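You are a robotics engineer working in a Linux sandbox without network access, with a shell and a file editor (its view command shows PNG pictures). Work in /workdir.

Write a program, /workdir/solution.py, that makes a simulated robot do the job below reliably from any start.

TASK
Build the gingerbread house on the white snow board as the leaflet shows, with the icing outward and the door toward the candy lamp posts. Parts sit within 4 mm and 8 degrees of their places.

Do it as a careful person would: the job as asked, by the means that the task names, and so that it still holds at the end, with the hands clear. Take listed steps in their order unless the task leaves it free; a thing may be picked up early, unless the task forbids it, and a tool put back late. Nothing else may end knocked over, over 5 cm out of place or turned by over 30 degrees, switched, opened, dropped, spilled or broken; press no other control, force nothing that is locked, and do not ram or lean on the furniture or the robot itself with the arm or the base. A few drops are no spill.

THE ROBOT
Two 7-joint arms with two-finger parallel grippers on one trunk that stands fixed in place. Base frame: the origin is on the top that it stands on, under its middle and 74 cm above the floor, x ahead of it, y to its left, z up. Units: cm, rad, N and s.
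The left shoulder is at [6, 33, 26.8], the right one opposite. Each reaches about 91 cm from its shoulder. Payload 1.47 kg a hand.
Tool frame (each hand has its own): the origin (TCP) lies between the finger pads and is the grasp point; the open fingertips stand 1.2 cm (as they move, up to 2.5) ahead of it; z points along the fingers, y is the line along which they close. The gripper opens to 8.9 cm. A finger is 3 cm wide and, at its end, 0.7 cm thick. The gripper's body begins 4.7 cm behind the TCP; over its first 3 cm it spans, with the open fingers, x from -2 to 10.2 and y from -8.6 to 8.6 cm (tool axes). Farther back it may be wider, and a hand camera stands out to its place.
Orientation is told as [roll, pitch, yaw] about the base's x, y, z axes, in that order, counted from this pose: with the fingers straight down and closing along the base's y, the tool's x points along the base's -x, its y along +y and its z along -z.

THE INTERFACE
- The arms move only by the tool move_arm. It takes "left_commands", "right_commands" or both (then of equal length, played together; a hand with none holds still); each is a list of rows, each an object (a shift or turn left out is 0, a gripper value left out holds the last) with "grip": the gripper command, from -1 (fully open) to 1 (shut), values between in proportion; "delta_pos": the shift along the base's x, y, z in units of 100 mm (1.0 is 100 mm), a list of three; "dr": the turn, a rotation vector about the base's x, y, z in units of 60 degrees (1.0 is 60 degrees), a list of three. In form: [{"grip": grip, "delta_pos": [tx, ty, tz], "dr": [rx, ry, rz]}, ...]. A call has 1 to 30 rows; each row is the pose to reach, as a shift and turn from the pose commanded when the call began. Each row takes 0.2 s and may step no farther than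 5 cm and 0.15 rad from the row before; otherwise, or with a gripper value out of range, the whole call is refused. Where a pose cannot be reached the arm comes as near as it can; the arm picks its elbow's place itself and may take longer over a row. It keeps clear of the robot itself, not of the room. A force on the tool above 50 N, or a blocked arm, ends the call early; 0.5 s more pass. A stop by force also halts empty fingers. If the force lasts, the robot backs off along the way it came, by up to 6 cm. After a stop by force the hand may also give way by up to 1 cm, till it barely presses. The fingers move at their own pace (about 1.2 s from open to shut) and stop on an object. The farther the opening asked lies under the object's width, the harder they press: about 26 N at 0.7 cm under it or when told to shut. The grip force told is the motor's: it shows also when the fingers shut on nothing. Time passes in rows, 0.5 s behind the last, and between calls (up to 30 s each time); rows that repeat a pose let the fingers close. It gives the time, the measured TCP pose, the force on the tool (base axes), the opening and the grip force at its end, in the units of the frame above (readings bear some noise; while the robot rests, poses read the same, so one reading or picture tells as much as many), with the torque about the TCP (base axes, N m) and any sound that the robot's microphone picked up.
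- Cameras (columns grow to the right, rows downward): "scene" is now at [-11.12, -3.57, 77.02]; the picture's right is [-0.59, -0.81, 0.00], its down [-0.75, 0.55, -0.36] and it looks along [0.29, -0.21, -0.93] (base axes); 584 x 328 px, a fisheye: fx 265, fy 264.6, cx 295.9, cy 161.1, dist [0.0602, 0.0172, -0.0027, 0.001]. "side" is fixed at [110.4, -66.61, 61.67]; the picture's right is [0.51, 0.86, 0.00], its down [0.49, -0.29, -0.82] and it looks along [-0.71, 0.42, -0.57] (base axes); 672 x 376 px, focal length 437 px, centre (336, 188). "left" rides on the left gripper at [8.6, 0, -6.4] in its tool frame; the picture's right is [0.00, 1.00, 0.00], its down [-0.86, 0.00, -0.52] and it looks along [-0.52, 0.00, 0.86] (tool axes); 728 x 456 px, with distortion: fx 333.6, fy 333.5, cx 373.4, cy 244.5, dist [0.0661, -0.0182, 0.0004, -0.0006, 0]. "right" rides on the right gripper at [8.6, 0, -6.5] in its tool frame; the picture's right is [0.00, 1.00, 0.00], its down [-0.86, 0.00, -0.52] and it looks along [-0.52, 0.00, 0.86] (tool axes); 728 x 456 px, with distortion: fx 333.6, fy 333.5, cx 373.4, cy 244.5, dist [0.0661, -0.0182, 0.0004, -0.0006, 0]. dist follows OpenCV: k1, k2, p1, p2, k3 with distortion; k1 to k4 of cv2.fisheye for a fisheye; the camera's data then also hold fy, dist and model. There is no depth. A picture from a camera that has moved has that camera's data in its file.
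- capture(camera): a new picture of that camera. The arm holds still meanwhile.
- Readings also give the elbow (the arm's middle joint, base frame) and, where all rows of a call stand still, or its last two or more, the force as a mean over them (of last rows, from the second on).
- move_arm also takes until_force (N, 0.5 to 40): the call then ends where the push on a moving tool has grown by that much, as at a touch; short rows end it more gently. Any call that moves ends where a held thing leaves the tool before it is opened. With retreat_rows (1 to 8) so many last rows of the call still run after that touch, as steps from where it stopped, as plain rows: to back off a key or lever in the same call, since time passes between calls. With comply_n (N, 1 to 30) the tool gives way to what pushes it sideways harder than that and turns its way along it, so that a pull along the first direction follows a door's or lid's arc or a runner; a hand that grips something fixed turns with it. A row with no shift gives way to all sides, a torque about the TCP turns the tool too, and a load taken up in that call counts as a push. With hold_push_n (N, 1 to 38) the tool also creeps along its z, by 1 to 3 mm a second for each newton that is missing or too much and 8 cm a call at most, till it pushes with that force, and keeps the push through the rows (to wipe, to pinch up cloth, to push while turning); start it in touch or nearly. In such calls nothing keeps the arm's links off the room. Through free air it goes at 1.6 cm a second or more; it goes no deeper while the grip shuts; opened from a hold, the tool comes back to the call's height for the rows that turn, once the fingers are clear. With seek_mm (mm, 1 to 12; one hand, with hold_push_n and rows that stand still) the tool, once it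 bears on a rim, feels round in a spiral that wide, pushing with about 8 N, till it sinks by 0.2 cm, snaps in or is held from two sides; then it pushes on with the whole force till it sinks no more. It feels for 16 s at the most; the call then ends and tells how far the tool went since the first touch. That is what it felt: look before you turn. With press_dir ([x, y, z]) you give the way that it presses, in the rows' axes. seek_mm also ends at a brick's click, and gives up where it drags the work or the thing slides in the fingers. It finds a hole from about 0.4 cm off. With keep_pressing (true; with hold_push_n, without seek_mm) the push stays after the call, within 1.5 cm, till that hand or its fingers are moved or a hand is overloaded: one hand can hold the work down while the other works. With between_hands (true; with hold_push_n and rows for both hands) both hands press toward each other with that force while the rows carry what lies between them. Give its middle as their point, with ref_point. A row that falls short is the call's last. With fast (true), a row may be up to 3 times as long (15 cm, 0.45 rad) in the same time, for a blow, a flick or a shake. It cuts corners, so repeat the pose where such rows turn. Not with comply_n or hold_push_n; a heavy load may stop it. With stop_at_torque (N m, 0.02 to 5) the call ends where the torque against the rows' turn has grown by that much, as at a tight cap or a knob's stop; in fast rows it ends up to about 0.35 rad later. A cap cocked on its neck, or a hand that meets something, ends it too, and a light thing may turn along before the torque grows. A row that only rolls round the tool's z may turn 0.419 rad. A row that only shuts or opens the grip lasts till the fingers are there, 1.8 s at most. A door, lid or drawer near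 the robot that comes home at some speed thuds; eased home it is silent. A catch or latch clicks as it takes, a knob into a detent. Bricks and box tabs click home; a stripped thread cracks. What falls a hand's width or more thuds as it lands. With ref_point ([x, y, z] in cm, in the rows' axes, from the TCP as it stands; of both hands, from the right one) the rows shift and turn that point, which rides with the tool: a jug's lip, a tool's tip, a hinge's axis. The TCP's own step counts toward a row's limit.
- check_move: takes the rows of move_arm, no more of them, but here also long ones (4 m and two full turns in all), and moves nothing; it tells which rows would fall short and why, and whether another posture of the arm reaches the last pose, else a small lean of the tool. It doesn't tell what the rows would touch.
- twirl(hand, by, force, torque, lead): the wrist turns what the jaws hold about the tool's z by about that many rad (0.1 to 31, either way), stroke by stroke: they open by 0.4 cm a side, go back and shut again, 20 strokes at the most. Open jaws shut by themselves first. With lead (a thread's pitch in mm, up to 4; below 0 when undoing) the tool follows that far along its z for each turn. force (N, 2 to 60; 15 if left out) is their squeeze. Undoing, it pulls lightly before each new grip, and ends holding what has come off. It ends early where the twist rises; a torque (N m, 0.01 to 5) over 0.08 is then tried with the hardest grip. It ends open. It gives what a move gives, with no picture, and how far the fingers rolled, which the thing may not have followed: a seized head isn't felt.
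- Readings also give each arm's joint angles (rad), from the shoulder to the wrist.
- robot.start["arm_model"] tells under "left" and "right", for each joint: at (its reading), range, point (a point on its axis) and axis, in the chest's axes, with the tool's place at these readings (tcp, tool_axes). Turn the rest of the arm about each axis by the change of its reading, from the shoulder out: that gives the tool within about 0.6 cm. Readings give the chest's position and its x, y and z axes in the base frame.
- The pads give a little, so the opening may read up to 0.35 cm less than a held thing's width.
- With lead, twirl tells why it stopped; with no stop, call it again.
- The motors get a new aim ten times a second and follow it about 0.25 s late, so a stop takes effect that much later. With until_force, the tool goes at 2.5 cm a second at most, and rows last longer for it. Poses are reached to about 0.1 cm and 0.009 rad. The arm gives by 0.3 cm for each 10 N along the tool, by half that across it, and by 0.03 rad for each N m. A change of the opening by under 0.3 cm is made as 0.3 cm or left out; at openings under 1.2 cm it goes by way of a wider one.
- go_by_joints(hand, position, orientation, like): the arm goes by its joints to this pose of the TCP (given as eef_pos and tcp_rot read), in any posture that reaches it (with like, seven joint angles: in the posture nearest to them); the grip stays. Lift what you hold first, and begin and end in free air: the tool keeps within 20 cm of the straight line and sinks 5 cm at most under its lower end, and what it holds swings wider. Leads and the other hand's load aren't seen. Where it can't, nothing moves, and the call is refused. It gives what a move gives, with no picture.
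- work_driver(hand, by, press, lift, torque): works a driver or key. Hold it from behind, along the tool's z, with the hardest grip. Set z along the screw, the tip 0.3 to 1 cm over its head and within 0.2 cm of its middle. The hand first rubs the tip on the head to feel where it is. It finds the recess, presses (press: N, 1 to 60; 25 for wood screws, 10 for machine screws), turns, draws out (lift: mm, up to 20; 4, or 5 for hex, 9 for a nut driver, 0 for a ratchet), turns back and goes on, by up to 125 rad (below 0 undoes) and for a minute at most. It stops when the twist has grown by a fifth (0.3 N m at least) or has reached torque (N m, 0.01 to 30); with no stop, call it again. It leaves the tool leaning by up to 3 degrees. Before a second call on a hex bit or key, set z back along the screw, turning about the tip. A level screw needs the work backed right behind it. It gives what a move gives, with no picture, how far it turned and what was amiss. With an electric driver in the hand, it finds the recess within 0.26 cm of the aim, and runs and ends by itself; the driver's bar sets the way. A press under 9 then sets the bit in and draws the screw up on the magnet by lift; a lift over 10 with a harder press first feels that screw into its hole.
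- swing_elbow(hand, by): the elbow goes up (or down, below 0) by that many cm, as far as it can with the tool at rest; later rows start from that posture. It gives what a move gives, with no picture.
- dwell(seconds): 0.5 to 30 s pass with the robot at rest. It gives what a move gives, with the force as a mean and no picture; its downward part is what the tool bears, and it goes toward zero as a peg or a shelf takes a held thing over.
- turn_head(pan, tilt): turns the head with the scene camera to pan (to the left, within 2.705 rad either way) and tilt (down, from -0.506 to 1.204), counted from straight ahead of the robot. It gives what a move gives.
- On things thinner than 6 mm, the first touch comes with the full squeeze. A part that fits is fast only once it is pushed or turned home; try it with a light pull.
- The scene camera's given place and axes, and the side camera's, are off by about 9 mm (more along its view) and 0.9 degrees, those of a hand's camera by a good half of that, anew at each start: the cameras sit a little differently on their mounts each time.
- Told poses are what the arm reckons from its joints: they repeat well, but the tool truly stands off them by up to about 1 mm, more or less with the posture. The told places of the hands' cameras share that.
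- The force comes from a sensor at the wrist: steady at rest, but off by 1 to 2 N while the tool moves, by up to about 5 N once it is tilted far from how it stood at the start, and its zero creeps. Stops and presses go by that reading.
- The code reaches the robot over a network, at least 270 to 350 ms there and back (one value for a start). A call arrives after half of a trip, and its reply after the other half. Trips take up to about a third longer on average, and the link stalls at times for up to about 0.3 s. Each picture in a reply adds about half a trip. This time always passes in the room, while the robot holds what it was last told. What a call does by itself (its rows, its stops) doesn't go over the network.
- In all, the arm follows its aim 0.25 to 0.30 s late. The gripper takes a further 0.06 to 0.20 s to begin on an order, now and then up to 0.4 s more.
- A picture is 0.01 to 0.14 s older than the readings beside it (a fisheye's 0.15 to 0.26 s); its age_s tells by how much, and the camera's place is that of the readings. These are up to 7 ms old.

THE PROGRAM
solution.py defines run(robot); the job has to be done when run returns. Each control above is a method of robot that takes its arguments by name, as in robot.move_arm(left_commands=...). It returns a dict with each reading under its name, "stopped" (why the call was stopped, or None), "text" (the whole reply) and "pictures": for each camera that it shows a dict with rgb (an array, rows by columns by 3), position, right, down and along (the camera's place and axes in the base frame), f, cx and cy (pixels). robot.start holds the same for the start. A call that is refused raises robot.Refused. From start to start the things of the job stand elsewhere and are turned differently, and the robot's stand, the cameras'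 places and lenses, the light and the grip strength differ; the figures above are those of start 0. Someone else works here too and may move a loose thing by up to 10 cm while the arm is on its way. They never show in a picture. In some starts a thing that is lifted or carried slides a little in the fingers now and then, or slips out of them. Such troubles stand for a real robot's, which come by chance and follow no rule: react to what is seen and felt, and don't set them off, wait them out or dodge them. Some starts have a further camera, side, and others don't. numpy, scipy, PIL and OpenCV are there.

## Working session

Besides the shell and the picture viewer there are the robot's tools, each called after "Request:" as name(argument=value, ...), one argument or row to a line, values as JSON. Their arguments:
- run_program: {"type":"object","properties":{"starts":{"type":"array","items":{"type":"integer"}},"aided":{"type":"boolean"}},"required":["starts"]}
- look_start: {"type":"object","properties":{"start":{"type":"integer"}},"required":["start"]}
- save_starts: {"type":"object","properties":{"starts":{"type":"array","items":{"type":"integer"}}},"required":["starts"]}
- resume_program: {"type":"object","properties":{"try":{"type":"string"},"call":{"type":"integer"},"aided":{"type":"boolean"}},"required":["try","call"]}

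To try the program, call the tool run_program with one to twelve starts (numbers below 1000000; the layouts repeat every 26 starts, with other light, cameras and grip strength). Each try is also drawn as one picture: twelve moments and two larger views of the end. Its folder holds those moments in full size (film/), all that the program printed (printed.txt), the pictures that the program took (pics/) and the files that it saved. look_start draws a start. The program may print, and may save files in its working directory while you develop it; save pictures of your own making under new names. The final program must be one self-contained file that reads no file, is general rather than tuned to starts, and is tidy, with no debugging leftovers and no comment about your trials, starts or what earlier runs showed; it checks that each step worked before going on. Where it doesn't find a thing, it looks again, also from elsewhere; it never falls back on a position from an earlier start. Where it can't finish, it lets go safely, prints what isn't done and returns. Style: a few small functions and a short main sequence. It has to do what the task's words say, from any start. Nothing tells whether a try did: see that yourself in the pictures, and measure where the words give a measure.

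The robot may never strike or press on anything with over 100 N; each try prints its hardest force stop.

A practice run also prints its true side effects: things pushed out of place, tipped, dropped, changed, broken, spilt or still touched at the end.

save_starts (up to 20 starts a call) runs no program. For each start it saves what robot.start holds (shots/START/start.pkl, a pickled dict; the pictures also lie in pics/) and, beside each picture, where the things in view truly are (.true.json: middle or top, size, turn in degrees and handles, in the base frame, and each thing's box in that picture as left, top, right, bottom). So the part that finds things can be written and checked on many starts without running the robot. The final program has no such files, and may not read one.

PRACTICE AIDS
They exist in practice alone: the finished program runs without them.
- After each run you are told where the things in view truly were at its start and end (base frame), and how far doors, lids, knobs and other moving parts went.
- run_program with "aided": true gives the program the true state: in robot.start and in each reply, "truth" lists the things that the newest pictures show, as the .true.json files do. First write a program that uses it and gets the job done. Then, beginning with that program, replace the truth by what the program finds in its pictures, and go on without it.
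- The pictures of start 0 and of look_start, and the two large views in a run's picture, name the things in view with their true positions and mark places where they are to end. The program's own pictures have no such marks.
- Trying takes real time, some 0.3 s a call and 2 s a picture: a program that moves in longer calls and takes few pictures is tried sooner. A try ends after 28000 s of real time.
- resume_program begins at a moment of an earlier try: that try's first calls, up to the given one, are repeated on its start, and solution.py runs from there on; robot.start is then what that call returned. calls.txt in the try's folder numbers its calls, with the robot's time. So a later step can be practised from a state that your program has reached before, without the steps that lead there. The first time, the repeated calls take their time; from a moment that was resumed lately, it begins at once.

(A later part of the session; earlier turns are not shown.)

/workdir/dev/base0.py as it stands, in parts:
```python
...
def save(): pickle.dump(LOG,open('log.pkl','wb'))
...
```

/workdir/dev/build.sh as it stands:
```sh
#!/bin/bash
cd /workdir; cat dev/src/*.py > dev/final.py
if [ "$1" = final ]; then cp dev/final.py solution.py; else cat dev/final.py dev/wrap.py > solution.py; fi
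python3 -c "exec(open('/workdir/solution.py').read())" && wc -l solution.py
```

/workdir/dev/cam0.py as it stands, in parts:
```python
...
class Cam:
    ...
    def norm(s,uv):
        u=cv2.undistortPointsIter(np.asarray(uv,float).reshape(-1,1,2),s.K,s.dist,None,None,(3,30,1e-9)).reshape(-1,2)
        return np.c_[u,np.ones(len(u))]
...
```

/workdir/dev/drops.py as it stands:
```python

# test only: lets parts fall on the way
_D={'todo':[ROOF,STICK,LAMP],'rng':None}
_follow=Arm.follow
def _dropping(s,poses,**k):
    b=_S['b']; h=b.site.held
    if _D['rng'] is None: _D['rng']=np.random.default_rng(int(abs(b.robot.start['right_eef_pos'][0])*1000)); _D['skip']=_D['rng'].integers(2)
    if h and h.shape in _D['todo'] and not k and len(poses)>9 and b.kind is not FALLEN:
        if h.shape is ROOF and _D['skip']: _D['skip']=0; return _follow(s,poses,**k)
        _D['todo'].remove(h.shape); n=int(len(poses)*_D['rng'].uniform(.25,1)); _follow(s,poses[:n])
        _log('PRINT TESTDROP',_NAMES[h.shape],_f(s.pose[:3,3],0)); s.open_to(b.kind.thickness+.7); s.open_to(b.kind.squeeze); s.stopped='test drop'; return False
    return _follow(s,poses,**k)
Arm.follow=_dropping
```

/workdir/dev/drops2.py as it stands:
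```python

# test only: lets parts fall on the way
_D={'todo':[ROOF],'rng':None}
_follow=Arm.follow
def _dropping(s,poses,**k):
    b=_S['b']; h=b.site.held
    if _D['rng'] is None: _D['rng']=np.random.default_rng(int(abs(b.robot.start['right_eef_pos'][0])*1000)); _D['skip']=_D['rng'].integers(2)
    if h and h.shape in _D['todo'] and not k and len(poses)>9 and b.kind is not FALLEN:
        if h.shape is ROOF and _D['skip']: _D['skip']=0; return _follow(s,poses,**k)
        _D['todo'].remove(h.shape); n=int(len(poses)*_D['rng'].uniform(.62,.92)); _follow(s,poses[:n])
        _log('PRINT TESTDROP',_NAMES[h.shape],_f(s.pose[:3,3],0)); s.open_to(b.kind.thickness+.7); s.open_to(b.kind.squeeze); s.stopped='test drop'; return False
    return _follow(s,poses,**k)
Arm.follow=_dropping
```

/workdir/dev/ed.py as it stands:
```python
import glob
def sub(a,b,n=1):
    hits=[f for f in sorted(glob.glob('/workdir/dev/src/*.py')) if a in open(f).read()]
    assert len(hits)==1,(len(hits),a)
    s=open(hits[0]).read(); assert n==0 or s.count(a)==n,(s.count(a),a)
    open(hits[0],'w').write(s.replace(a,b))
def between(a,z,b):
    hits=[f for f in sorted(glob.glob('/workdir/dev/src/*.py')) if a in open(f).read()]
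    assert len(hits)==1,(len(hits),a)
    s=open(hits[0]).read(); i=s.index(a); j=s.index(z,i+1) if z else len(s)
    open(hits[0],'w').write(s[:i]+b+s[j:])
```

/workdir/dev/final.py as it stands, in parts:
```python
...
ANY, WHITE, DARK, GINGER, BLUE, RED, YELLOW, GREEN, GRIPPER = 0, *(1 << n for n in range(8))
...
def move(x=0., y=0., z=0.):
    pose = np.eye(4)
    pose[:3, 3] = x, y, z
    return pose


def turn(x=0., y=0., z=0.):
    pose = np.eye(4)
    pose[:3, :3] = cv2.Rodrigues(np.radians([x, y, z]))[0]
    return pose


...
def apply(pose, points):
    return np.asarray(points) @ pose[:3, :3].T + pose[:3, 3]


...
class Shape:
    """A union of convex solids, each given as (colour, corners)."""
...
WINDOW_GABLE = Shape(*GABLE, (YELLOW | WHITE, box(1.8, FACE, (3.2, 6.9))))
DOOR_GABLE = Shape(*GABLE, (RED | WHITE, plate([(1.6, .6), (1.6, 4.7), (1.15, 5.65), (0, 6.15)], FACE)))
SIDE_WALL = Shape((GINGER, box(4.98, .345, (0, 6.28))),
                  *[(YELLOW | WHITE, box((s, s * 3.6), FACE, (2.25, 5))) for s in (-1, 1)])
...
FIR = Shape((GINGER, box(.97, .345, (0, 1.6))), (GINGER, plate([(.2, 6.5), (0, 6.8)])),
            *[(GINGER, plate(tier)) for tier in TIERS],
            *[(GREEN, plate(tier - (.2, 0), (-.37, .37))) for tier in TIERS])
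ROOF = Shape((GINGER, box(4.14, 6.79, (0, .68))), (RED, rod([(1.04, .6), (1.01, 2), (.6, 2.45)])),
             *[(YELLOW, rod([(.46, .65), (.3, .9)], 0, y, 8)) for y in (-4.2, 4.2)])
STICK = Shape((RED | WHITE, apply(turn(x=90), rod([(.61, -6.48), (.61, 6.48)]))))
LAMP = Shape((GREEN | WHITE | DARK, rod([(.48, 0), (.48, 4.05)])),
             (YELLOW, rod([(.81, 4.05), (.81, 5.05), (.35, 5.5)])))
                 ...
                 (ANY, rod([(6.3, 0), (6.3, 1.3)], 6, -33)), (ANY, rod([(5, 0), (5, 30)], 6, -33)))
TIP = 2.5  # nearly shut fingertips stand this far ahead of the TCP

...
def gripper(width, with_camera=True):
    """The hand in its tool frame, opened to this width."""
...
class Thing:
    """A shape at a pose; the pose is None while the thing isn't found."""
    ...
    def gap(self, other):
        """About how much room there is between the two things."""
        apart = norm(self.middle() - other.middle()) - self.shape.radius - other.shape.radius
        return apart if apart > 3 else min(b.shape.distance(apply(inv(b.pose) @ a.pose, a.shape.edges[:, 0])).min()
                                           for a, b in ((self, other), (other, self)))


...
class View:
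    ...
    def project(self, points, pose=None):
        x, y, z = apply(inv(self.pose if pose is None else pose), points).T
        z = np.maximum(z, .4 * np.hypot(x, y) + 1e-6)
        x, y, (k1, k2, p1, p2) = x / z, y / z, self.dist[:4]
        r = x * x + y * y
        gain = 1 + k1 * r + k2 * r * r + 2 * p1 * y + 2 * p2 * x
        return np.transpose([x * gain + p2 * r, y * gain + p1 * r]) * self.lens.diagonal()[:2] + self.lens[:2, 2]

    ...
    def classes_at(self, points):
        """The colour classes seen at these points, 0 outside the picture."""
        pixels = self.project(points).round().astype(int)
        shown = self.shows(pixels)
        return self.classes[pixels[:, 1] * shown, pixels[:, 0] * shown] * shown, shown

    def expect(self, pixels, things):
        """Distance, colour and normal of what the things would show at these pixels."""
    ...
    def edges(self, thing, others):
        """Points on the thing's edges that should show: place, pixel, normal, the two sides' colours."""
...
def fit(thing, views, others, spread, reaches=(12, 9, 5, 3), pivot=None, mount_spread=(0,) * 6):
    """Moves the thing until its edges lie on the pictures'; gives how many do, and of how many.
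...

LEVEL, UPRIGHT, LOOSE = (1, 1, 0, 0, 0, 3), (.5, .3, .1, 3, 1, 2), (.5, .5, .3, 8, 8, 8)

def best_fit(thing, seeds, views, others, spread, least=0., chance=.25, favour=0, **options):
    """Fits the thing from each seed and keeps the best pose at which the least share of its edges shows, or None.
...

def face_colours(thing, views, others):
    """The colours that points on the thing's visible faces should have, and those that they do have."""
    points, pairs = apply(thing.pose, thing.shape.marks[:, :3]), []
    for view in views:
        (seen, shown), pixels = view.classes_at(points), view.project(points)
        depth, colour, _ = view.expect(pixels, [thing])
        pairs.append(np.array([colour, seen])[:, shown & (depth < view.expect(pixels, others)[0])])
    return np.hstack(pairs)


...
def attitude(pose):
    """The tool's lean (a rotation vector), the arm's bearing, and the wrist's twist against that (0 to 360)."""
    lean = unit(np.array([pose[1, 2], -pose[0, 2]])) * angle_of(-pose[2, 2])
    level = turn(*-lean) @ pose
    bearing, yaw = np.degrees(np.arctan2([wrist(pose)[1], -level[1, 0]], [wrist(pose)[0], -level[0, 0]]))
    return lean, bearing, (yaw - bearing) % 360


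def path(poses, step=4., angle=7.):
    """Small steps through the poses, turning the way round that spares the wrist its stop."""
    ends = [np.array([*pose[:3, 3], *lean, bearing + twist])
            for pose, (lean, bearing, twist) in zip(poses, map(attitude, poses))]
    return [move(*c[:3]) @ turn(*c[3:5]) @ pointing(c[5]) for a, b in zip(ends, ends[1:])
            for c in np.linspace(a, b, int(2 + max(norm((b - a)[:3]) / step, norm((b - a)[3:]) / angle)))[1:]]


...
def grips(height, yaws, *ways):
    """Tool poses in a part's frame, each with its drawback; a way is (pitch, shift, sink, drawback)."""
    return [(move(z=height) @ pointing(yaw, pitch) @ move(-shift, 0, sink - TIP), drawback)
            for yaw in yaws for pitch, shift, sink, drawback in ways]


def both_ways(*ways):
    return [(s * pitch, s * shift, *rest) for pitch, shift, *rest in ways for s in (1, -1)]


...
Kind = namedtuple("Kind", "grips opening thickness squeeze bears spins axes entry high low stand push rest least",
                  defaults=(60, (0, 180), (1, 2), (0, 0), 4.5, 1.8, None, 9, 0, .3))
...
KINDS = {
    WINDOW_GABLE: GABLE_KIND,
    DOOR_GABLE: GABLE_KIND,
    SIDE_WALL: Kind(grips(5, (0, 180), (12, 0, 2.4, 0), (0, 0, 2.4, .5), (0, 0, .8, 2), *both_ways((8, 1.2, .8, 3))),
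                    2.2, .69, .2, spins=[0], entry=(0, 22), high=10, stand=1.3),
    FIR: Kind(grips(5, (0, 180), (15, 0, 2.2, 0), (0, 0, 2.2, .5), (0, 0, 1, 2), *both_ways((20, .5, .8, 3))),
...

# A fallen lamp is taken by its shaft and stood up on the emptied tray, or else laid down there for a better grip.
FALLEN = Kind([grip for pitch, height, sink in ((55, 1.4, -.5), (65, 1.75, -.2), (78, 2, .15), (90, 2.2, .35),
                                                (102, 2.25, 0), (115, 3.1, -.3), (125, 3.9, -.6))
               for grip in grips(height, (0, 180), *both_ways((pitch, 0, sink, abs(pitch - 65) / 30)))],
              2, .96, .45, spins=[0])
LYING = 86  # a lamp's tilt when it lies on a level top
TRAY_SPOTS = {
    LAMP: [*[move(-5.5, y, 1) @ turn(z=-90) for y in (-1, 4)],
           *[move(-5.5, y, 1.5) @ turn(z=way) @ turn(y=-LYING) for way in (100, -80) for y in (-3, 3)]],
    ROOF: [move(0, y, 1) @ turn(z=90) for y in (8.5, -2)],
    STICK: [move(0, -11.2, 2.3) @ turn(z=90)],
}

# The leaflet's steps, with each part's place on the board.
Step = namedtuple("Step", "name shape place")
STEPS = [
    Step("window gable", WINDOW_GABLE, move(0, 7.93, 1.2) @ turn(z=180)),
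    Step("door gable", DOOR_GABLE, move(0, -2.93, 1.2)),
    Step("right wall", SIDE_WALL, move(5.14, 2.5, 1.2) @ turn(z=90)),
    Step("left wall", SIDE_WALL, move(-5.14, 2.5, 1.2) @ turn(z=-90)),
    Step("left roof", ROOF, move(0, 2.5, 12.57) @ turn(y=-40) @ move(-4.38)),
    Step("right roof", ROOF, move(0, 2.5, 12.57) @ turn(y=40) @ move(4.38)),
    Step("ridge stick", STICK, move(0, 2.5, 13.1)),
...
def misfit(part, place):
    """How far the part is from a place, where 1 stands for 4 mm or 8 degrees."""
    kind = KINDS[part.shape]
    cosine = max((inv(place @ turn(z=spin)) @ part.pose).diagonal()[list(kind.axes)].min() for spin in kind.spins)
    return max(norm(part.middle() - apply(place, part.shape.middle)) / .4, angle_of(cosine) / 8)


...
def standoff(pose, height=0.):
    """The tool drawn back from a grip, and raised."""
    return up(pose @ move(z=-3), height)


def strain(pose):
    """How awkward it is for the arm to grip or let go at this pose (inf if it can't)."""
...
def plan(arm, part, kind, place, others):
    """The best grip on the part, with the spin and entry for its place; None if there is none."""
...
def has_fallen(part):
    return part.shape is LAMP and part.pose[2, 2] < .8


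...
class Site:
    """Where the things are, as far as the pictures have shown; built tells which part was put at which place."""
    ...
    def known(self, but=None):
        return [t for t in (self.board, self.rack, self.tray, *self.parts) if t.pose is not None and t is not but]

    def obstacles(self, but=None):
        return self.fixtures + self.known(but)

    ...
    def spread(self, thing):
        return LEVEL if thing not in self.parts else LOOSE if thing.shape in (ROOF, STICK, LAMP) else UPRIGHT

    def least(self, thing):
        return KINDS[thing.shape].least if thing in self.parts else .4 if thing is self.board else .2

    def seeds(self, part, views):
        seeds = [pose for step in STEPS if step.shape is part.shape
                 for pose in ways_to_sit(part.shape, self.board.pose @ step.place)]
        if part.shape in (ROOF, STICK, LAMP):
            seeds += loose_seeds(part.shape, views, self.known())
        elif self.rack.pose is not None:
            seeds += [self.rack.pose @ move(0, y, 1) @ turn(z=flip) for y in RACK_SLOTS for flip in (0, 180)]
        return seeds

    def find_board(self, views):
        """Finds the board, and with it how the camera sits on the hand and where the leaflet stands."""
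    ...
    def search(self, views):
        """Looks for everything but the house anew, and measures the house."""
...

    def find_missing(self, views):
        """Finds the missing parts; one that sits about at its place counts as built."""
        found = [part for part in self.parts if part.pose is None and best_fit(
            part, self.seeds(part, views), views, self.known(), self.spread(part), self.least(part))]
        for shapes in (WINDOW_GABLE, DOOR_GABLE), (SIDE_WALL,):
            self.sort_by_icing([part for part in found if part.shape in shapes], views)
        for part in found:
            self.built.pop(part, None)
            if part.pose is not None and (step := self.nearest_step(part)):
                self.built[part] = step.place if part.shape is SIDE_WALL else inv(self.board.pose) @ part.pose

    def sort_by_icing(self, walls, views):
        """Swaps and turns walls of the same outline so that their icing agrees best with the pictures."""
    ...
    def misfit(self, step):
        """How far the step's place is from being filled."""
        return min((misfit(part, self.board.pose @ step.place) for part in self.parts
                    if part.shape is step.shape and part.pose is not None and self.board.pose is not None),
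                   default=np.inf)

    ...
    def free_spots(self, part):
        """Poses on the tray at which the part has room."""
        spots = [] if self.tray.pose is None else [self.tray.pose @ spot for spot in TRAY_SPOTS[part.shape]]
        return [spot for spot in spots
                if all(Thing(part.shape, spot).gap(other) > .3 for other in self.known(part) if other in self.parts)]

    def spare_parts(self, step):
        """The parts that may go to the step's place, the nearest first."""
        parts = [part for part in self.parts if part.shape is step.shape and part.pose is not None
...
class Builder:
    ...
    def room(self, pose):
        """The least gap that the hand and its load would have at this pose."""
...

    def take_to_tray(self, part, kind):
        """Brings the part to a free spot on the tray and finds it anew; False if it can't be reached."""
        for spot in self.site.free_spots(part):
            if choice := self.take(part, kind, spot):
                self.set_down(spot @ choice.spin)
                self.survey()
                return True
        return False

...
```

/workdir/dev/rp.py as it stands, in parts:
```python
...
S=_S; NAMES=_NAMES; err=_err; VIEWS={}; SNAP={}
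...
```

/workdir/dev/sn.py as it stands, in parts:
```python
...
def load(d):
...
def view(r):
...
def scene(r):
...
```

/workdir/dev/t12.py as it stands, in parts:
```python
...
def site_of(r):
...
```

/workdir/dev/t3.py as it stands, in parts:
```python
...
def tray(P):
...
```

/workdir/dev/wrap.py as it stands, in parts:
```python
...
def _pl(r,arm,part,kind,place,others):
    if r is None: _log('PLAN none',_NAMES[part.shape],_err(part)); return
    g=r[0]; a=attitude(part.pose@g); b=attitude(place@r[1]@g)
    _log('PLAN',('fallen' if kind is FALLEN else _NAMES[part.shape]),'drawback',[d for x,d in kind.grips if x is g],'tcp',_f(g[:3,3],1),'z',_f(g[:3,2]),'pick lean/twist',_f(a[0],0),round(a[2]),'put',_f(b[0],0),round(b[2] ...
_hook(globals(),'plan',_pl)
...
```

```bash
cd /workdir/dev; cat > t21.py <<'E'
from t20 import *
CASES=['045_start%d'%n for n in (630,631,632,634,636,637,638,639)]+['033_start547']
def case(d,rounds=1):
    R=load(d); n=[int(l.split()[0][1:]) for l in open(f'/workdir/runs/{d}/out.txt') if 'PRINT' in l and 'gable' in l][0]
    i=[k for k,r in enumerate(R) if r['n']>n][0]; s=site_of(R[i]); V=[view(r) for r in R[i:i+7*rounds]]
    S['truth']=[t for r in R[i:i+7] for t in r['truth']]
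    s.find_board(V); return s,V,R[i:i+7*rounds]
if __name__=='__main__':
    W=Image.new('RGB',(1500,3*313))
    for k,d in enumerate(CASES):
        s,V,R=case(d); W.paste(Image.open(R[1 if '639' in d else 2]['pic']).resize((500,313)),(k%3*500,k//3*313))
        print(d,{t['name'][12:18]:(np.round(t['centre'],1).tolist(),t['yaw'],t['tilt']) for t in S['truth'] if 'gable' in t['name'] or 'side' in t['name'] and t['centre'][1]>-20})
    print(S['truth'][0])
    W.save('m.png')
E
python3 t21.py
```

```text
045_start630 {'window': ([35.6, -7.9, 1.3], -117.0, 87), 'door g': ([23.5, -12.4, 6.5], 0.0, 0), 'side w': ([23.5, -18.0, 4.2], 0.0, 0)}
045_start631 {'window': ([50.8, -10.8, 6.7], 177.0, 0), 'door g': ([26.0, -17.1, 5.9], 1.0, 29), 'side w': ([23.5, -18.3, 4.2], 0.0, 6)}
045_start632 {'window': ([49.8, -11.3, 6.7], 166.0, 0), 'door g': ([25.9, -17.2, 5.9], 0.0, 29), 'side w': ([23.5, -18.3, 4.2], 0.0, 7)}
045_start634 {'window': ([34.8, -4.0, 2.0], -32.0, 85), 'door g': ([23.5, -12.4, 6.5], 0.0, 0), 'side w': ([23.5, -18.0, 4.2], 0.0, 0)}
045_start636 {'window': ([35.6, -3.2, 0.9], -51.0, 96), 'door g': ([23.5, -12.4, 6.5], 0.0, 0), 'side w': ([23.5, -18.0, 4.2], 0.0, 0)}
045_start637 {'window': ([27.5, -10.1, 6.3], -6.0, 39), 'door g': ([23.5, -13.0, 6.5], 0.0, 7), 'side w': ([23.5, -18.0, 4.2], 0.0, 0)}
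045_start638 {'window': ([37.1, -6.3, 5.5], -94.0, 0), 'door g': ([24.3, -12.7, 6.5], -1.0, 0), 'side w': ([24.2, -18.3, 4.2], -1.0, 0)}
045_start639 {'window': ([46.9, -9.8, 6.7], -162.0, 0), 'door g': ([44.7, -17.9, 7.9], 15.0, 0), 'side w': ([23.5, -18.0, 4.2], 0.0, 0)}
033_start547 {'window': ([49.3, -19.0, 2.7], -171.0, 90), 'door g': ([23.5, -12.4, 6.5], 0.0, 0), 'side w': ([23.5, -18.0, 4.2], 0.0, 0)}
{'name': 'white snow board', 'centre': [50.2, -21.2, 1.2], 'size': [23.0, 21.0, 2.4], 'yaw': -2.0, 'tilt': 0, 'foot_top_z': [0.0, 2.4]}
```

View /workdir/dev/m.png

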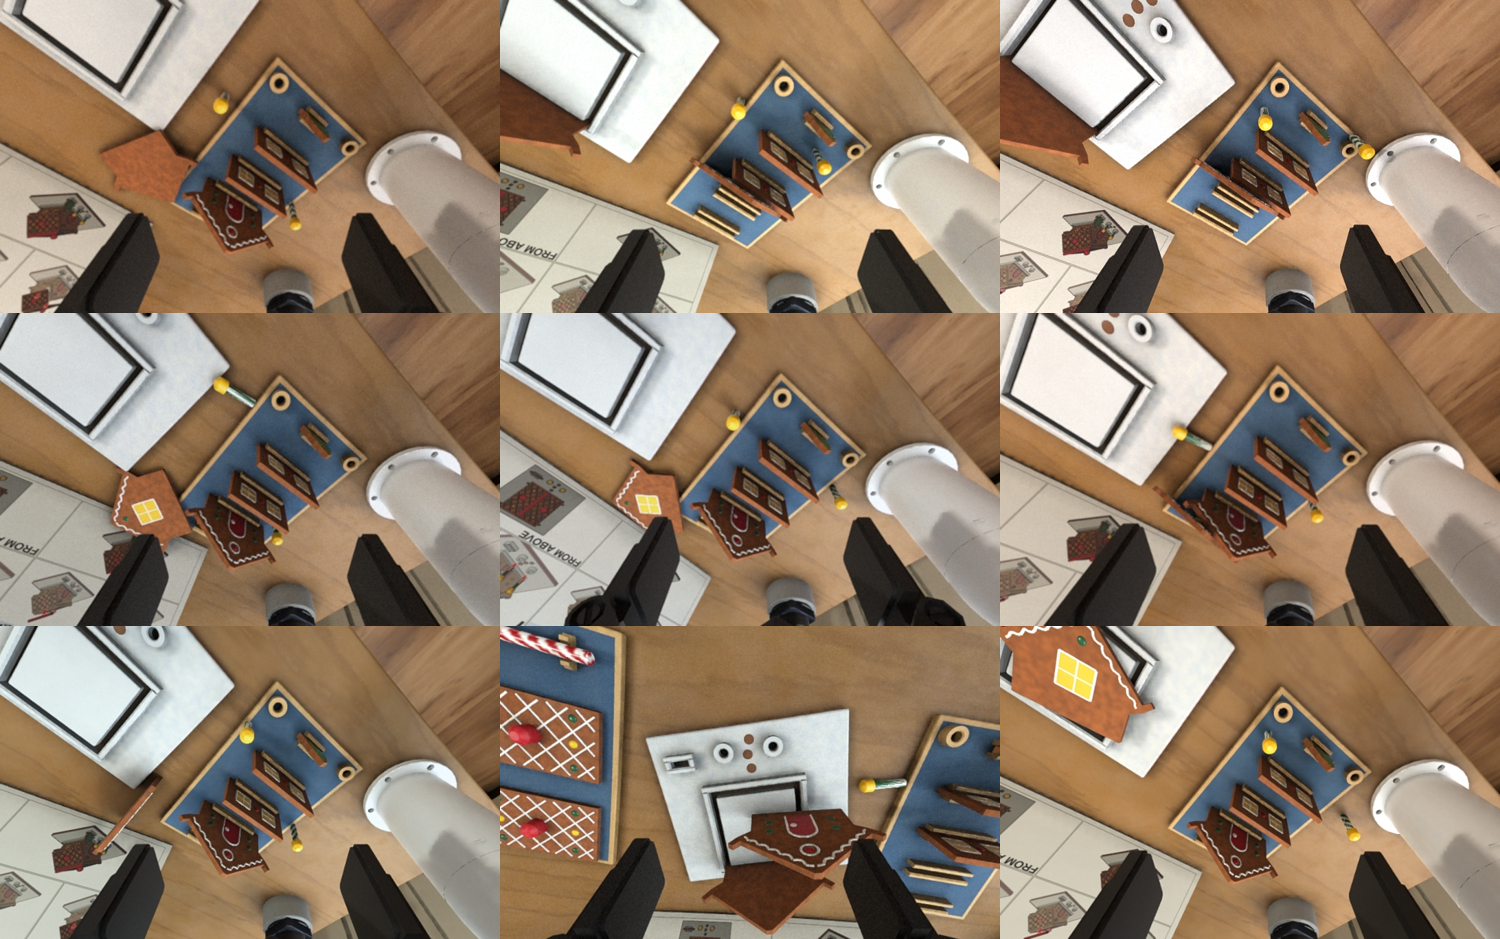

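```bash
cd /workdir/dev; cat > t22.py <<'E'
from t21 import *
import time
def stray_seeds(shape, views, known):
    corner, size = np.array([0, -50, 0]), (90, 65, 14)
    cells = np.indices(size).reshape(3, -1).T + corner + .5
    seen = np.array([view.classes_at(cells)[0] & GINGER > 0 for view in views])
    votes, likely = seen.sum(0), np.flatnonzero(seen.sum(0) > len(views) / 4)
    new = sum(ginger[likely] & (view.expect(view.project(cells[likely]), known)[1] == ANY) for view, ginger in zip(views, seen))
    votes[likely] += new
    places = cells[likely[np.argsort(-new)[:400]]]
    turns = [turn(z=way) @ turn(x=lean) @ move(*-shape.middle) for way in range(0, 360, 10) for lean in range(0, 91, 15)]
    results=[]
    for pose in turns:
        at = places[:, None] + apply(pose, shape.marks[:, :3]) - corner - .5
        scores = ndimage.map_coordinates(votes.reshape(size), at.transpose(2,0,1), float, order=0).sum(1)
        results.append((scores.max(), move(*places[scores.argmax()]) @ pose))
    print('likely',len(likely),'new max',new.max())
    return [pose for _, pose in sorted(results, key=lambda r:-r[0])[:8]]
if __name__=='__main__':
  for d in CASES[int(sys.argv[1])::2]:
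    s,V,R=case(d); s.search(V)
    for p in s.parts:
        if p.pose is None:
            if p.shape in (ROOF,STICK,LAMP): print(d,'missing',NAMES[p.shape]); continue
            t=time.time(); seeds=stray_seeds(p.shape,V,s.known()); t=time.time()-t
            e=[err(Thing(p.shape,q)).split('at')[1] for q in seeds[:2]]
            S['fits']=[]; best_fit(p,seeds,V,s.known(),(1,1,1,8,8,8),.3,reaches=(20,12,9,5,3))
            print(d,NAMES[p.shape],f'{t:.1f}s',e,'->',err(p),p.pose is not None and fit(p,V,s.known(p),LOOSE))
E
(python3 t22.py 0 > /tmp/a.txt 2>&1 &  python3 t22.py 1 > /tmp/b.txt 2>&1; wait); cat /tmp/a.txt /tmp/b.txt | cut -c1-260
```

```text
likely 7652 new max 7
045_start630 window 0.7s ['(38.5 -10.5 2.5) tilt 75 ERR(2.9 -2.6 1.2) ttilt 87', '(37.5 -9.5 1.5) tilt 90 ERR(1.9 -1.6 0.2) ttilt 87'] -> at(35.6 -8.0 1.2) tilt 87 ERR(0.0 -0.1 -0.1) ttilt 87 (358, 688)
likely 8407 new max 7
045_start632 side 0.4s ['(43.5 -42.5 2.5) tilt 45 ERR(20.0 -18.9 -1.7) ttilt 0', '(40.5 -43.5 1.5) tilt 75 ERR(17.0 -19.9 -2.7) ttilt 0'] -> None False
likely 8407 new max 7
045_start632 door 0.7s ['(41.5 -40.5 3.5) tilt 60 ERR(15.6 -23.3 -2.4) ttilt 29', '(41.5 -40.5 3.5) tilt 60 ERR(15.6 -23.3 -2.4) ttilt 29'] -> None False
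likely 5440 new max 6
045_start636 window 0.5s ['(34.5 -7.5 1.5) tilt 90 ERR(-1.1 -4.3 0.6) ttilt 96', '(34.5 -7.5 1.5) tilt 75 ERR(-1.1 -4.3 0.6) ttilt 96'] -> at(35.5 -3.2 0.9) tilt 96 ERR(-0.1 -0.0 -0.0) ttilt 96 (398, 592)
likely 3873 new max 7
045_start638 window 0.4s ['(37.5 -6.5 5.5) tilt 15 ERR(0.4 -0.2 0.0) ttilt 0', '(37.5 -6.5 5.5) tilt 30 ERR(0.4 -0.2 0.0) ttilt 0'] -> at(37.1 -6.3 5.6) tilt 0 ERR(-0.0 0.0 0.1) ttilt 0 (407, 533)
likely 4766 new max 6
033_start547 window 0.4s ['(49.5 -16.5 5.5) tilt 30 ERR(0.2 2.5 2.8) ttilt 90', '(49.5 -16.5 5.5) tilt 15 ERR(0.2 2.5 2.8) ttilt 90'] -> None False
likely 3929 new max 4
045_start631 side 0.4s ['(23.5 -17.5 4.5) tilt 0 ERR(0.0 0.8 0.3) ttilt 6', '(23.5 -17.5 4.5) tilt 0 ERR(0.0 0.8 0.3) ttilt 6'] -> None False
likely 3929 new max 4
045_start631 door 0.5s ['(25.5 -17.5 5.5) tilt 15 ERR(-0.5 -0.4 -0.4) ttilt 29', '(25.5 -17.5 5.5) tilt 15 ERR(-0.5 -0.4 -0.4) ttilt 29'] -> at(25.9 -17.2 6.0) tilt 29 ERR(-0.1 -0.1 0.1) ttilt 29 (324, 584)
likely 4834 new max 7
045_start634 window 0.4s ['(37.5 -7.5 2.5) tilt 75 ERR(2.7 -3.5 0.5) ttilt 85', '(37.5 -8.5 2.5) tilt 45 ERR(2.7 -4.5 0.5) ttilt 85'] -> None False
likely 6522 new max 6
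045_start637 window 0.5s ['(45.5 -41.5 4.5) tilt 60 ERR(18.0 -31.4 -1.8) ttilt 39', '(45.5 -41.5 4.5) tilt 45 ERR(18.0 -31.4 -1.8) ttilt 39'] -> None False
likely 4423 new max 6
045_start639 door 0.5s ['(45.5 -17.5 7.5) tilt 0 ERR(0.8 0.4 -0.4) ttilt 0', '(45.5 -17.5 7.5) tilt 0 ERR(0.8 0.4 -0.4) ttilt 0'] -> at(44.7 -17.9 8.0) tilt 0 ERR(-0.0 -0.0 0.1) ttilt 0 (715, 905)
```

```bash
cd /workdir/dev; cat > t23.py <<'E'
from t21 import *
W=Image.new('RGB',(1400,4*175))
for k,d in enumerate(['045_start632','045_start637','045_start634','033_start547']):
    s,V,R=case(d)
    for j,i in enumerate((0,1,2,4,5)):
        v=V[i]; im=np.uint8(v.rgb*255*.7); im[v.classes&GINGER>0]=(255,0,255); W.paste(Image.fromarray(im).resize((280,175)),(j*280,k*175))
W.save('m.png')
for d in CASES+['038_start%d'%n for n in range(588,600)]:
    R=load(d); r=R[7] if len(R)>7 else R[-1]; T=scene(r)[1]; G_=[];B=[]
    for r in R[:7]:
        v=view(dict(r,mount=R[7]['mount'])); px=np.indices((72,45)).reshape(2,-1).T*10+4; dep,c,_=v.expect(px,T); h=cv2.cvtColor(v.rgb,cv2.COLOR_RGB2HSV)[px[:,1],px[:,0]]
        ok=(h[:,1]>.3)&(h[:,0]<45)&(h[:,0]>5); G_+=[*h[ok&(c==GINGER),0]]; B+=[*h[ok&np.isinf(dep),0]]
    print(d,'ginger',np.percentile(G_,(10,50,90)).round(),'table',np.percentile(B,(10,25,50,90)).round())
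E
python3 t23.py
```

```text
045_start630 ginger [18. 21. 23.] table [26. 28. 28. 30.]
045_start631 ginger [20. 22. 24.] table [29. 30. 31. 32.]
045_start632 ginger [18. 20. 22.] table [26. 27. 28. 30.]
045_start634 ginger [18. 21. 23.] table [27. 29. 30. 31.]
045_start636 ginger [18. 21. 22.] table [27. 29. 30. 31.]
045_start637 ginger [18. 20. 22.] table [26. 27. 28. 29.]
045_start638 ginger [20. 23. 24.] table [29. 32. 33. 34.]
045_start639 ginger [19. 22. 24.] table [29. 31. 32. 33.]
033_start547 ginger [19. 22. 23.] table [28. 29. 30. 31.]
038_start588 ginger [18. 20. 21.] table [26. 27. 28. 30.]
038_start589 ginger [17. 20. 22.] table [26. 28. 29. 30.]
038_start590 ginger [19. 21. 23.] table [27. 29. 30. 31.]
038_start591 ginger [19. 21. 22.] table [27. 29. 29. 31.]
038_start592 ginger [19. 22. 24.] table [29. 31. 32. 34.]
038_start593 ginger [19. 22. 23.] table [27. 29. 30. 31.]
038_start594 ginger [19. 22. 23.] table [27. 29. 30. 31.]
038_start595 ginger [20. 23. 25.] table [29. 31. 32. 33.]
038_start596 ginger [18. 21. 22.] table [27. 28. 29. 30.]
038_start597 ginger [18. 21. 22.] table [27. 28. 29. 30.]
038_start598 ginger [19. 22. 23.] table [29. 31. 32. 33.]
038_start599 ginger [19. 21. 22.] table [27. 29. 30. 31.]
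```

View /workdir/dev/m.png

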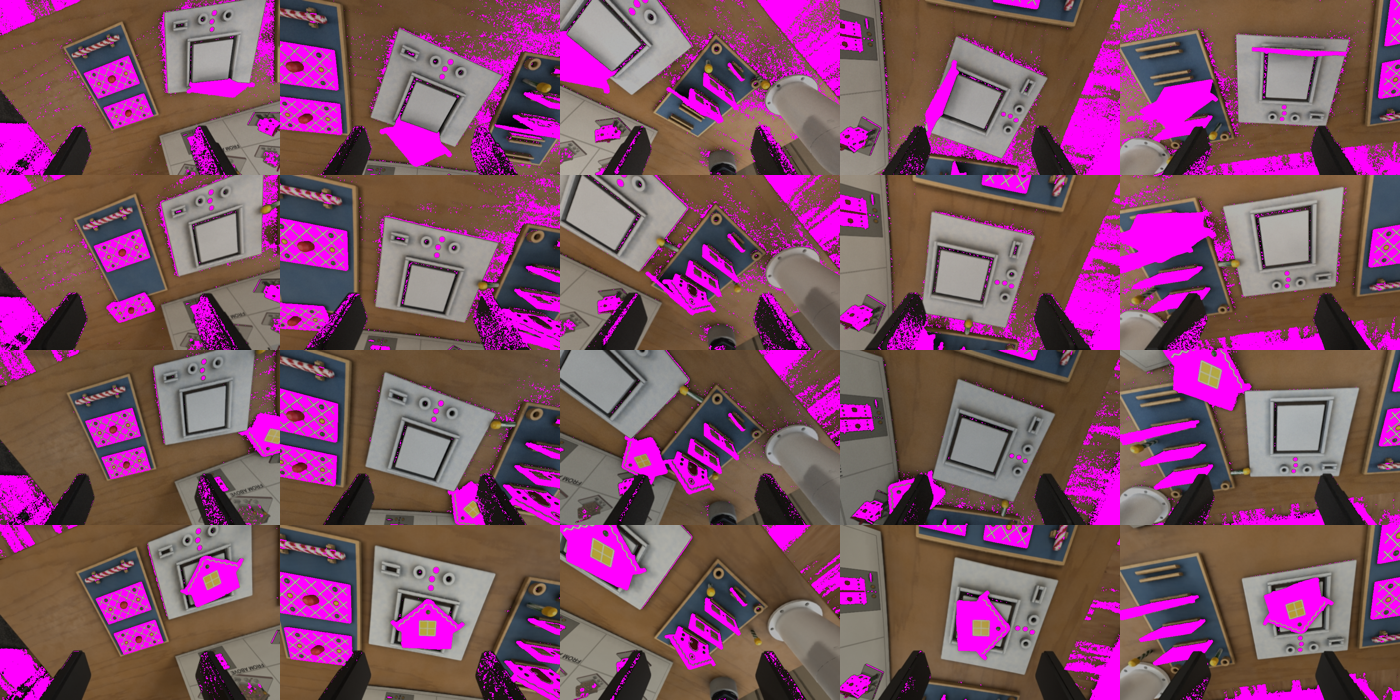

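```bash
cd /workdir/dev; cat > t22.py <<'E'
from t21 import *
import time
def stray_seeds(shape, views, known):
    corner, size = np.array([10, -38, .5]), (60, 48, 14)
    cells, votes = np.indices(size).reshape(3, -1).T + corner, 0
    for view in views:
        (seen, shown), (depth, colour, _) = view.classes_at(cells), view.expect(view.project(cells), known)
        telling = shown & (colour & (GINGER | RED | YELLOW) == 0) & (depth > norm(cells - view.pose[:3, 3], axis=1) - 1)
        votes = votes + telling * np.where(seen & (GINGER | RED | YELLOW), 1., -1.)
    places = cells[np.argsort(-ndimage.gaussian_filter(np.maximum(votes, 0).reshape(size), 1.5), axis=None)[:500]]
    results=[]
    for way, lean in itertools.product(range(0, 360, 10), range(0, 91, 15)):
        pose = turn(z=way) @ turn(x=lean) @ move(*-shape.middle)
        at = places[:, None] + apply(pose, shape.marks[:, :3]) - corner
        scores = ndimage.map_coordinates(votes.reshape(size), at.T, order=1).sum(0)
        results.append((scores.max(), move(*places[scores.argmax()]) @ pose))
    return [pose for _, pose in sorted(results, key=lambda r:-r[0])[:12]]
if __name__=='__main__':
  for d in CASES[int(sys.argv[1])::2]:
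    s,V,R=case(d); s.search(V)
    for p in sorted(s.parts,key=lambda p:-p.shape.radius):
        if p.pose is None:
            if p.shape in (ROOF,STICK,LAMP): print(d,'missing',NAMES[p.shape]); continue
            t=time.time(); seeds=stray_seeds(p.shape,V,s.known()); t=time.time()-t
            e=[err(Thing(p.shape,q)).split(') ',1)[1].split(' ttilt')[0] for q in seeds[:2]]
            S['fits']=[]; best_fit(p,seeds,V,s.known(),(1,1,1,8,8,8),.3,reaches=(20,12,9,5,3))
            print(d[-3:],NAMES[p.shape],f'{t:.1f}s',e,'->',err(p),p.pose is not None and fit(p,V,s.known(p),LOOSE))
E
(python3 t22.py 0 > /tmp/a.txt 2>&1 &  python3 t22.py 1 > /tmp/b.txt 2>&1; wait); cat /tmp/a.txt /tmp/b.txt | cut -c1-260
```

```text
630 window 1.9s ['tilt 90 ERR(0.4 -0.1 0.2)', 'tilt 75 ERR(2.4 -2.1 1.2)'] -> at(35.6 -8.0 1.2) tilt 87 ERR(-0.0 -0.1 -0.1) ttilt 87 (358, 688)
632 door 1.2s ['tilt 30 ERR(0.1 0.2 -0.4)', 'tilt 30 ERR(-1.9 0.2 -1.4)'] -> at(25.9 -17.3 5.9) tilt 29 ERR(-0.0 -0.1 0.0) ttilt 29 (332, 580)
632 side 1.4s ['tilt 15 ERR(23.5 -13.4 4.3)', 'tilt 0 ERR(24.5 -13.4 4.3)'] -> None False
636 window 1.4s ['tilt 90 ERR(-0.6 -0.8 0.6)', 'tilt 75 ERR(-2.6 0.2 0.6)'] -> at(35.5 -3.2 0.9) tilt 96 ERR(-0.1 -0.0 -0.0) ttilt 96 (398, 591)
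638 window 1.2s ['tilt 0 ERR(-0.1 1.3 -1.0)', 'tilt 0 ERR(-0.1 0.3 0.0)'] -> at(37.1 -6.3 5.6) tilt 0 ERR(-0.0 0.0 0.1) ttilt 0 (411, 533)
547 window 1.0s ['tilt 90 ERR(-0.3 0.0 -0.2)', 'tilt 75 ERR(-0.3 0.0 0.8)'] -> at(49.3 -19.1 2.7) tilt 90 ERR(-0.0 -0.1 -0.0) ttilt 90 (569, 670)
631 door 2.2s ['tilt 30 ERR(-1.0 -0.9 0.6)', 'tilt 30 ERR(-1.0 0.1 -0.4)'] -> at(25.9 -17.2 6.0) tilt 29 ERR(-0.1 -0.1 0.1) ttilt 29 (323, 584)
631 side 1.5s ['tilt 30 ERR(0.5 0.3 1.3)', 'tilt 15 ERR(0.5 0.3 1.3)'] -> at(23.4 -18.3 4.3) tilt 7 ERR(-0.1 -0.0 0.1) ttilt 6 (91, 177)
634 window 2.0s ['tilt 75 ERR(-1.8 0.0 -0.5)', 'tilt 75 ERR(-0.8 0.0 -0.5)'] -> at(34.9 -3.9 2.0) tilt 85 ERR(0.1 0.1 -0.0) ttilt 85 (394, 586)
637 window 1.7s ['tilt 30 ERR(-0.5 1.1 -1.8)', 'tilt 15 ERR(0.5 0.1 -0.8)'] -> at(27.5 -10.1 6.3) tilt 39 ERR(0.0 0.0 -0.0) ttilt 39 (302, 418)
639 door 2.0s ['tilt 0 ERR(0.3 -0.1 -0.4)', 'tilt 0 ERR(0.3 -0.1 0.6)'] -> at(44.7 -17.9 8.0) tilt 0 ERR(-0.0 -0.0 0.1) ttilt 0 (714, 905)
```

```bash
cd /workdir/dev; python3 - <<'E'
from ed import *
sub('''def face_colours(''','''def stray_seeds(shape, views, known):
    """The poses, standing, leaning or lying, in which a wall covers the most gingerbread that nothing explains."""
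    corner, size, sweet = np.array([10, -38, .5]), (60, 48, 14), GINGER | RED | YELLOW | GREEN
    cells, votes, results = np.indices(size).reshape(3, -1).T + corner, np.zeros(size), []
    for view in views:
        (seen, shown), (depth, colour, _) = view.classes_at(cells), view.expect(view.project(cells), known)
        telling = shown & (colour & sweet == 0) & (depth > norm(cells - view.pose[:3, 3], axis=1) - 1)
        votes += (telling * np.where(seen & sweet, 1, -1)).reshape(size)
    places = cells[np.argsort(-ndimage.gaussian_filter(np.maximum(votes, 0), 1.5), axis=None)[:500]]
    for way, lean in itertools.product(range(0, 360, 10), range(0, 91, 15)):
        pose = turn(z=way) @ turn(x=lean) @ move(*-shape.middle)
        marks = places[:, None] + apply(pose, shape.marks[:, :3]) - corner
        scores = ndimage.map_coordinates(votes, marks.T, order=1).sum(0)
        results.append((scores.max(), move(*places[scores.argmax()]) @ pose))
    return [pose for _, pose in heapq.nlargest(12, results, key=lambda result: result[0])]


def face_colours(''')
sub('''LEVEL, UPRIGHT, LOOSE = (1, 1, 0, 0, 0, 3), (.5, .3, .1, 3, 1, 2), (.5, .5, .3, 8, 8, 8)''',
    '''LEVEL, UPRIGHT, LOOSE, ASTRAY = (1, 1, 0, 0, 0, 3), (.5, .3, .1, 3, 1, 2), (.5, .5, .3, 8, 8, 8), (1, 1, 1, 8, 8, 8)''')
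sub('''TIP = 2.5  #''','''GABLES, WALLS = (WINDOW_GABLE, DOOR_GABLE), (WINDOW_GABLE, DOOR_GABLE, SIDE_WALL, FIR)
TIP = 2.5  #''')
sub('''return LEVEL if thing not in self.parts else LOOSE if thing.shape in (ROOF, STICK, LAMP) else UPRIGHT''',
    '''return LEVEL if thing not in self.parts else UPRIGHT if thing.shape in WALLS else LOOSE''')
sub('''        if part.shape in (ROOF, STICK, LAMP):
            seeds +=''','''        if part.shape not in WALLS:
            seeds +=''')
between('''    def find_missing(self, views):''','''        for part in found:
''','''    def find_missing(self, views):
        """Finds the missing parts, walls first in their slots and then anywhere; those at their places are built."""
        missing = [part for part in self.parts if part.pose is None]
        for part in missing:
            best_fit(part, self.seeds(part, views), views, self.known(), self.spread(part), self.least(part))
        for wall in [part for shape in WALLS for part in missing if part.shape is shape and part.pose is None]:
            seeds = self.seeds(wall, views) + stray_seeds(wall.shape, views, self.known())
            best_fit(wall, seeds, views, self.known(), ASTRAY, 1.4 * self.least(wall), reaches=(20, 12, 9, 5, 3))
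        found = [part for part in missing if part.pose is not None]
        for shapes in GABLES, (SIDE_WALL,):
            self.sort_by_icing([part for part in found if part.shape in shapes], views)
''')
between('''# A fallen lamp is taken by its shaft''','''# The leaflet's steps''','''# A fallen lamp is taken by its shaft and stood up on the emptied tray, or else laid down there for a better grip.
# A fallen gable is taken by one of the hooks at its eaves and stood up in the middle of the board.
BY_SHAFT = Kind([grip for pitch, height, sink in ((55, 1.4, -.5), (65, 1.75, -.2), (78, 2, .15), (90, 2.2, .35),
                                                  (102, 2.25, 0), (115, 3.1, -.3), (125, 3.9, -.6))
                 for grip in grips(height, (0, 180), *both_ways((pitch, 0, sink, abs(pitch - 65) / 30)))],
                2, .96, .45, spins=[0])
BY_HOOK = Kind([(move(s * 7.16, 0, 5.88) @ turn(y=s * 39.4) @ grip, drawback) for s in (1, -1)
                for grip, drawback in grips(0, (90, 270), *both_ways(
                    *[(pitch, shift, .03, drawback) for pitch in (35, 45, 55)
                      for shift, drawback in ((.4, 0), (.8, 1), (1.1, 2))]))],
               2, .63, .2)
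FALLEN = {LAMP: BY_SHAFT, **dict.fromkeys(GABLES, BY_HOOK)}
LYING = 86  # a lamp's tilt when it lies on a level top
SPOTS = {  # where a part may be set down for a while
    LAMP: [*[move(-5.5, y, 1) @ turn(z=-90) for y in (-1, 4)],
           *[move(-5.5, y, 1.5) @ turn(z=way) @ turn(y=-LYING) for way in (100, -80) for y in (-3, 3)]],
    ROOF: [move(0, y, 1) @ turn(z=90) for y in (8.5, -2)],
    STICK: [move(0, -11.2, 2.3) @ turn(z=90)],
    **dict.fromkeys(GABLES, [move(0, 1, 2.5), move(0, 4, 2.5)]),
}

''')
sub('''    return part.shape is LAMP and part.pose[2, 2] < .8''','''    return part.shape in FALLEN and part.pose[2, 2] < .8''')
sub('''        """Poses on the tray at which the part has room."""
        spots = [] if self.tray.pose is None else [self.tray.pose @ spot for spot in TRAY_SPOTS[part.shape]]
''','''        """Poses at which the part has room to be set down."""
        stand = self.board if part.shape in GABLES else self.tray
        spots = [] if stand.pose is None else [stand.pose @ spot for spot in SPOTS[part.shape]]
''')
sub('take_to_tray','set_aside',0)
sub('''"""Brings the part to a free spot on the tray and finds it anew;''','''"""Brings the part to a free spot and finds it anew;''')
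sub('self.set_aside(part, FALLEN) if','self.set_aside(part, FALLEN[part.shape]) if')
E
sed -i "s/('fallen' if kind is FALLEN/('fallen' if kind in (BY_SHAFT,BY_HOOK)/" wrap.py; sed -i "s/b.kind is not FALLEN/b.kind is not BY_SHAFT/" drops.py drops2.py
cat > t24.py <<'E'
from t21 import *
class A:
    def can_follow(s,*p): return True
for d in CASES[int(sys.argv[1])::2]:
    if os.path.exists(f'/tmp/{d}.pk') and len(sys.argv)<3:
        P,F=pickle.load(open(f'/tmp/{d}.pk','rb')); s=Site()
        for t,p in zip([s.board,s.rack,s.tray,*s.parts],P): t.pose=p
        s.fixtures+=[Thing(Shape((ANY,f)),np.eye(4)) for f in F]
    else:
        s,V,R=case(d); s.search(V)
        pickle.dump(([t.pose for t in [s.board,s.rack,s.tray,*s.parts]],[f.shape.edges[:,0] for f in s.fixtures[1:]]),open(f'/tmp/{d}.pk','wb'))
    print(d[-3:],'missing',[NAMES[p.shape] for p in s.parts if p.pose is None])
    st=[x for x in STEPS if s.misfit(x)>1][0]
    for p in s.spare_parts(st):
        for kind,pl in [(KINDS[p.shape],s.board.pose@st.place)]+[(BY_HOOK,q) for q in s.free_spots(p)[:1]]:
            r=plan(A(),p,kind,pl,s.obstacles(p))
            print('  ',st.name,err(p)[:38],'hook' if kind is BY_HOOK else 'apex',r and ([dr for x,dr in kind.grips if x is r.grip],r.grip[:3,2],round(norm(attitude(p.pose@r.grip)[0])),round(attitude(p.pose@r.grip)[2]),round(norm(attitude(pl@r.spin@r.grip)[0])),round(attitude(pl@r.spin@r.grip)[2])))
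E
./build.sh; (python3 t24.py 0 > /tmp/a.txt 2>&1 &  python3 t24.py 1 > /tmp/b.txt 2>&1; wait); cat /tmp/a.txt /tmp/b.txt | cut -c1-200
```

```text
1278 solution.py
630 missing []
   window gable at(35.6 -8.0 1.2) tilt 87 ERR(-0.0 -0. apex None
   window gable at(35.6 -8.0 1.2) tilt 87 ERR(-0.0 -0. hook None
632 missing []
   door gable at(25.9 -17.3 5.9) tilt 29 ERR(-0.0 -0 apex ([3], array([-0.26,  0.  , -0.97]), 32, 359, 15, 336)
   door gable at(25.9 -17.3 5.9) tilt 29 ERR(-0.0 -0 hook None
636 missing []
   window gable at(35.5 -3.2 0.9) tilt 96 ERR(-0.1 -0. apex None
   window gable at(35.5 -3.2 0.9) tilt 96 ERR(-0.1 -0. hook None
638 missing []
   window gable at(37.1 -6.3 5.6) tilt 0 ERR(-0.0 0.0  apex ([2], array([ 0.,  0., -1.]), 0, 225, 0, 146)
   window gable at(37.1 -6.3 5.6) tilt 0 ERR(-0.0 0.0  hook ([0], array([-0.45, -0.71, -0.55]), 57, 186, 57, 104)
547 missing []
   window gable at(49.3 -19.1 2.7) tilt 90 ERR(-0.0 -0 apex None
   window gable at(49.3 -19.1 2.7) tilt 90 ERR(-0.0 -0 hook ([0], array([-0.45,  0.71, -0.55]), 45, 248, 57, 199)
631 missing []
   door gable at(25.9 -17.2 6.0) tilt 29 ERR(-0.1 -0 apex None
   door gable at(25.9 -17.2 6.0) tilt 29 ERR(-0.1 -0 hook ([0], array([-0.52, -0.57, -0.63]), 34, 266, 51, 98)
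634 missing []
   window gable at(34.9 -4.0 2.0) tilt 84 ERR(0.1 0.0  apex None
   window gable at(34.9 -4.0 2.0) tilt 84 ERR(0.1 0.0  hook None
637 missing []
   window gable at(27.5 -10.1 6.3) tilt 39 ERR(0.0 0.0 apex None
   window gable at(27.5 -10.1 6.3) tilt 39 ERR(0.0 0.0 hook ([0], array([ 0.52, -0.57, -0.63]), 21, 160, 51, 198)
639 missing []
   door gable at(44.7 -17.9 8.0) tilt 0 ERR(-0.0 -0. apex ([1], array([-0.17,  0.  , -0.98]), 10, 174, 10, 182)
   door gable at(44.7 -17.9 8.0) tilt 0 ERR(-0.0 -0. hook ([0], array([-0.52,  0.57, -0.63]), 51, 87, 51, 221)
```

```bash
cd /workdir/dev; cat > t25.py <<'E'
from t21 import *
def site(d):
    P,F=pickle.load(open(f'/tmp/{d}.pk','rb')); s=Site()
    for t,p in zip([s.board,s.rack,s.tray,*s.parts],P): t.pose=p
    s.fixtures+=[Thing(Shape((ANY,f)),np.eye(4)) for f in F]
    return s
if __name__=='__main__':
  for d in '045_start630','045_start634','045_start636':
    s=site(d); p=s.spare_parts(STEPS[0])[0]; O=[p]+s.obstacles(p); print(d,'up',p.pose[:3,2],'leaflet',[f.shape.edges[:,0].min(0) for f in s.fixtures[1:]])
    for sg in 1,-1:
        E=move(sg*7.16,0,5.88)@turn(y=sg*39.4); print(' ear',(p.pose@E)[:3,3],(p.pose@E)[:3,2])
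        for pitch in 45,65,90,110:
            out=[]
            for shift in .4,.8,1.1:
              best=(-9,'')
              for g,_ in grips(0,(90,270),*both_ways((pitch,shift,.03,0))):
                q=p.pose@E@g
                if strain(q)==np.inf: continue
                G_=min((Thing(gripper(2),x).gap(o),NAMES.get(o.shape,'fix')) for o in O for x in (q@move(z=-.4),standoff(q),standoff(q,5)))
                best=max(best,G_)
              out.append(f'{best[0]:.2f} {best[1]}')
            print('   ',pitch,out)
E
python3 t25.py
```

```text
045_start630 up [-0.89  0.46  0.05] leaflet [array([29.25,  1.  ,  0.  ])]
 ear [ 32.06 -14.12   2.1 ] [-0.97 -0.21  0.12]
    45 ['-9.00 ', '-9.00 ', '-9.00 ']
    65 ['-0.75 door', '-0.99 door', '-1.16 door']
    90 ['-0.54 door', '-0.61 door', '-0.61 door']
    110 ['-0.32 window', '-0.24 window', '-0.07 window']
 ear [38.47 -1.44  0.34] [-0.4   0.91 -0.04]
    45 ['-7.97 fix', '-7.97 fix', '-7.88 fix']
    65 ['-3.35 fix', '-3.71 fix', '-3.97 fix']
    90 ['0.02 window', '0.02 window', '0.07 fix']
    110 ['-0.32 window', '-0.24 window', '-0.07 window']
045_start634 up [0.55 0.83 0.1 ] leaflet [array([11.4, -1.5,  0. ])]
 ear [40.98 -7.32  0.41] [ 0.95  0.32 -0.07]
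    45 ['-1.12 fix', '-1.41 fix', '-1.63 fix']
    65 ['-0.58 board', '-0.73 fix', '-0.87 fix']
    90 ['-0.41 board', '-0.41 board', '-0.42 board']
    110 ['-0.40 board', '-0.38 board', '-0.39 board']
 ear [29.15  0.06  3.67] [-0.1   0.97  0.22]
    45 ['-6.52 fix', '-6.89 fix', '-7.10 fix']
    65 ['-1.37 fix', '-1.75 fix', '-2.05 fix']
    90 ['-0.87 fix', '-1.18 fix', '-1.41 fix']
    110 ['-0.32 window', '-0.50 fix', '-0.65 fix']
045_start636 up [ 0.77  0.63 -0.1 ] leaflet [array([ 7.39, -2.  ,  0.  ])]
 ear [40.32 -8.51  0.41] [ 0.99 -0.   -0.12]
    45 ['-0.87 fix', '-1.18 fix', '-1.42 fix']
    65 ['-0.29 fix', '-0.50 fix', '-0.66 fix']
    90 ['0.02 window', '0.02 window', '0.08 window']
    110 ['-0.32 window', '-0.24 window', '-0.07 window']
 ear [31.28  2.56  1.33] [ 0.19  0.98 -0.03]
    45 ['-8.79 fix', '-8.81 fix', '-8.72 fix']
    65 ['-5.82 fix', '-6.19 fix', '-6.43 fix']
    90 ['-1.04 fix', '-1.42 fix', '-1.62 fix']
    110 ['-0.60 fix', '-0.91 fix', '-1.14 fix']
```

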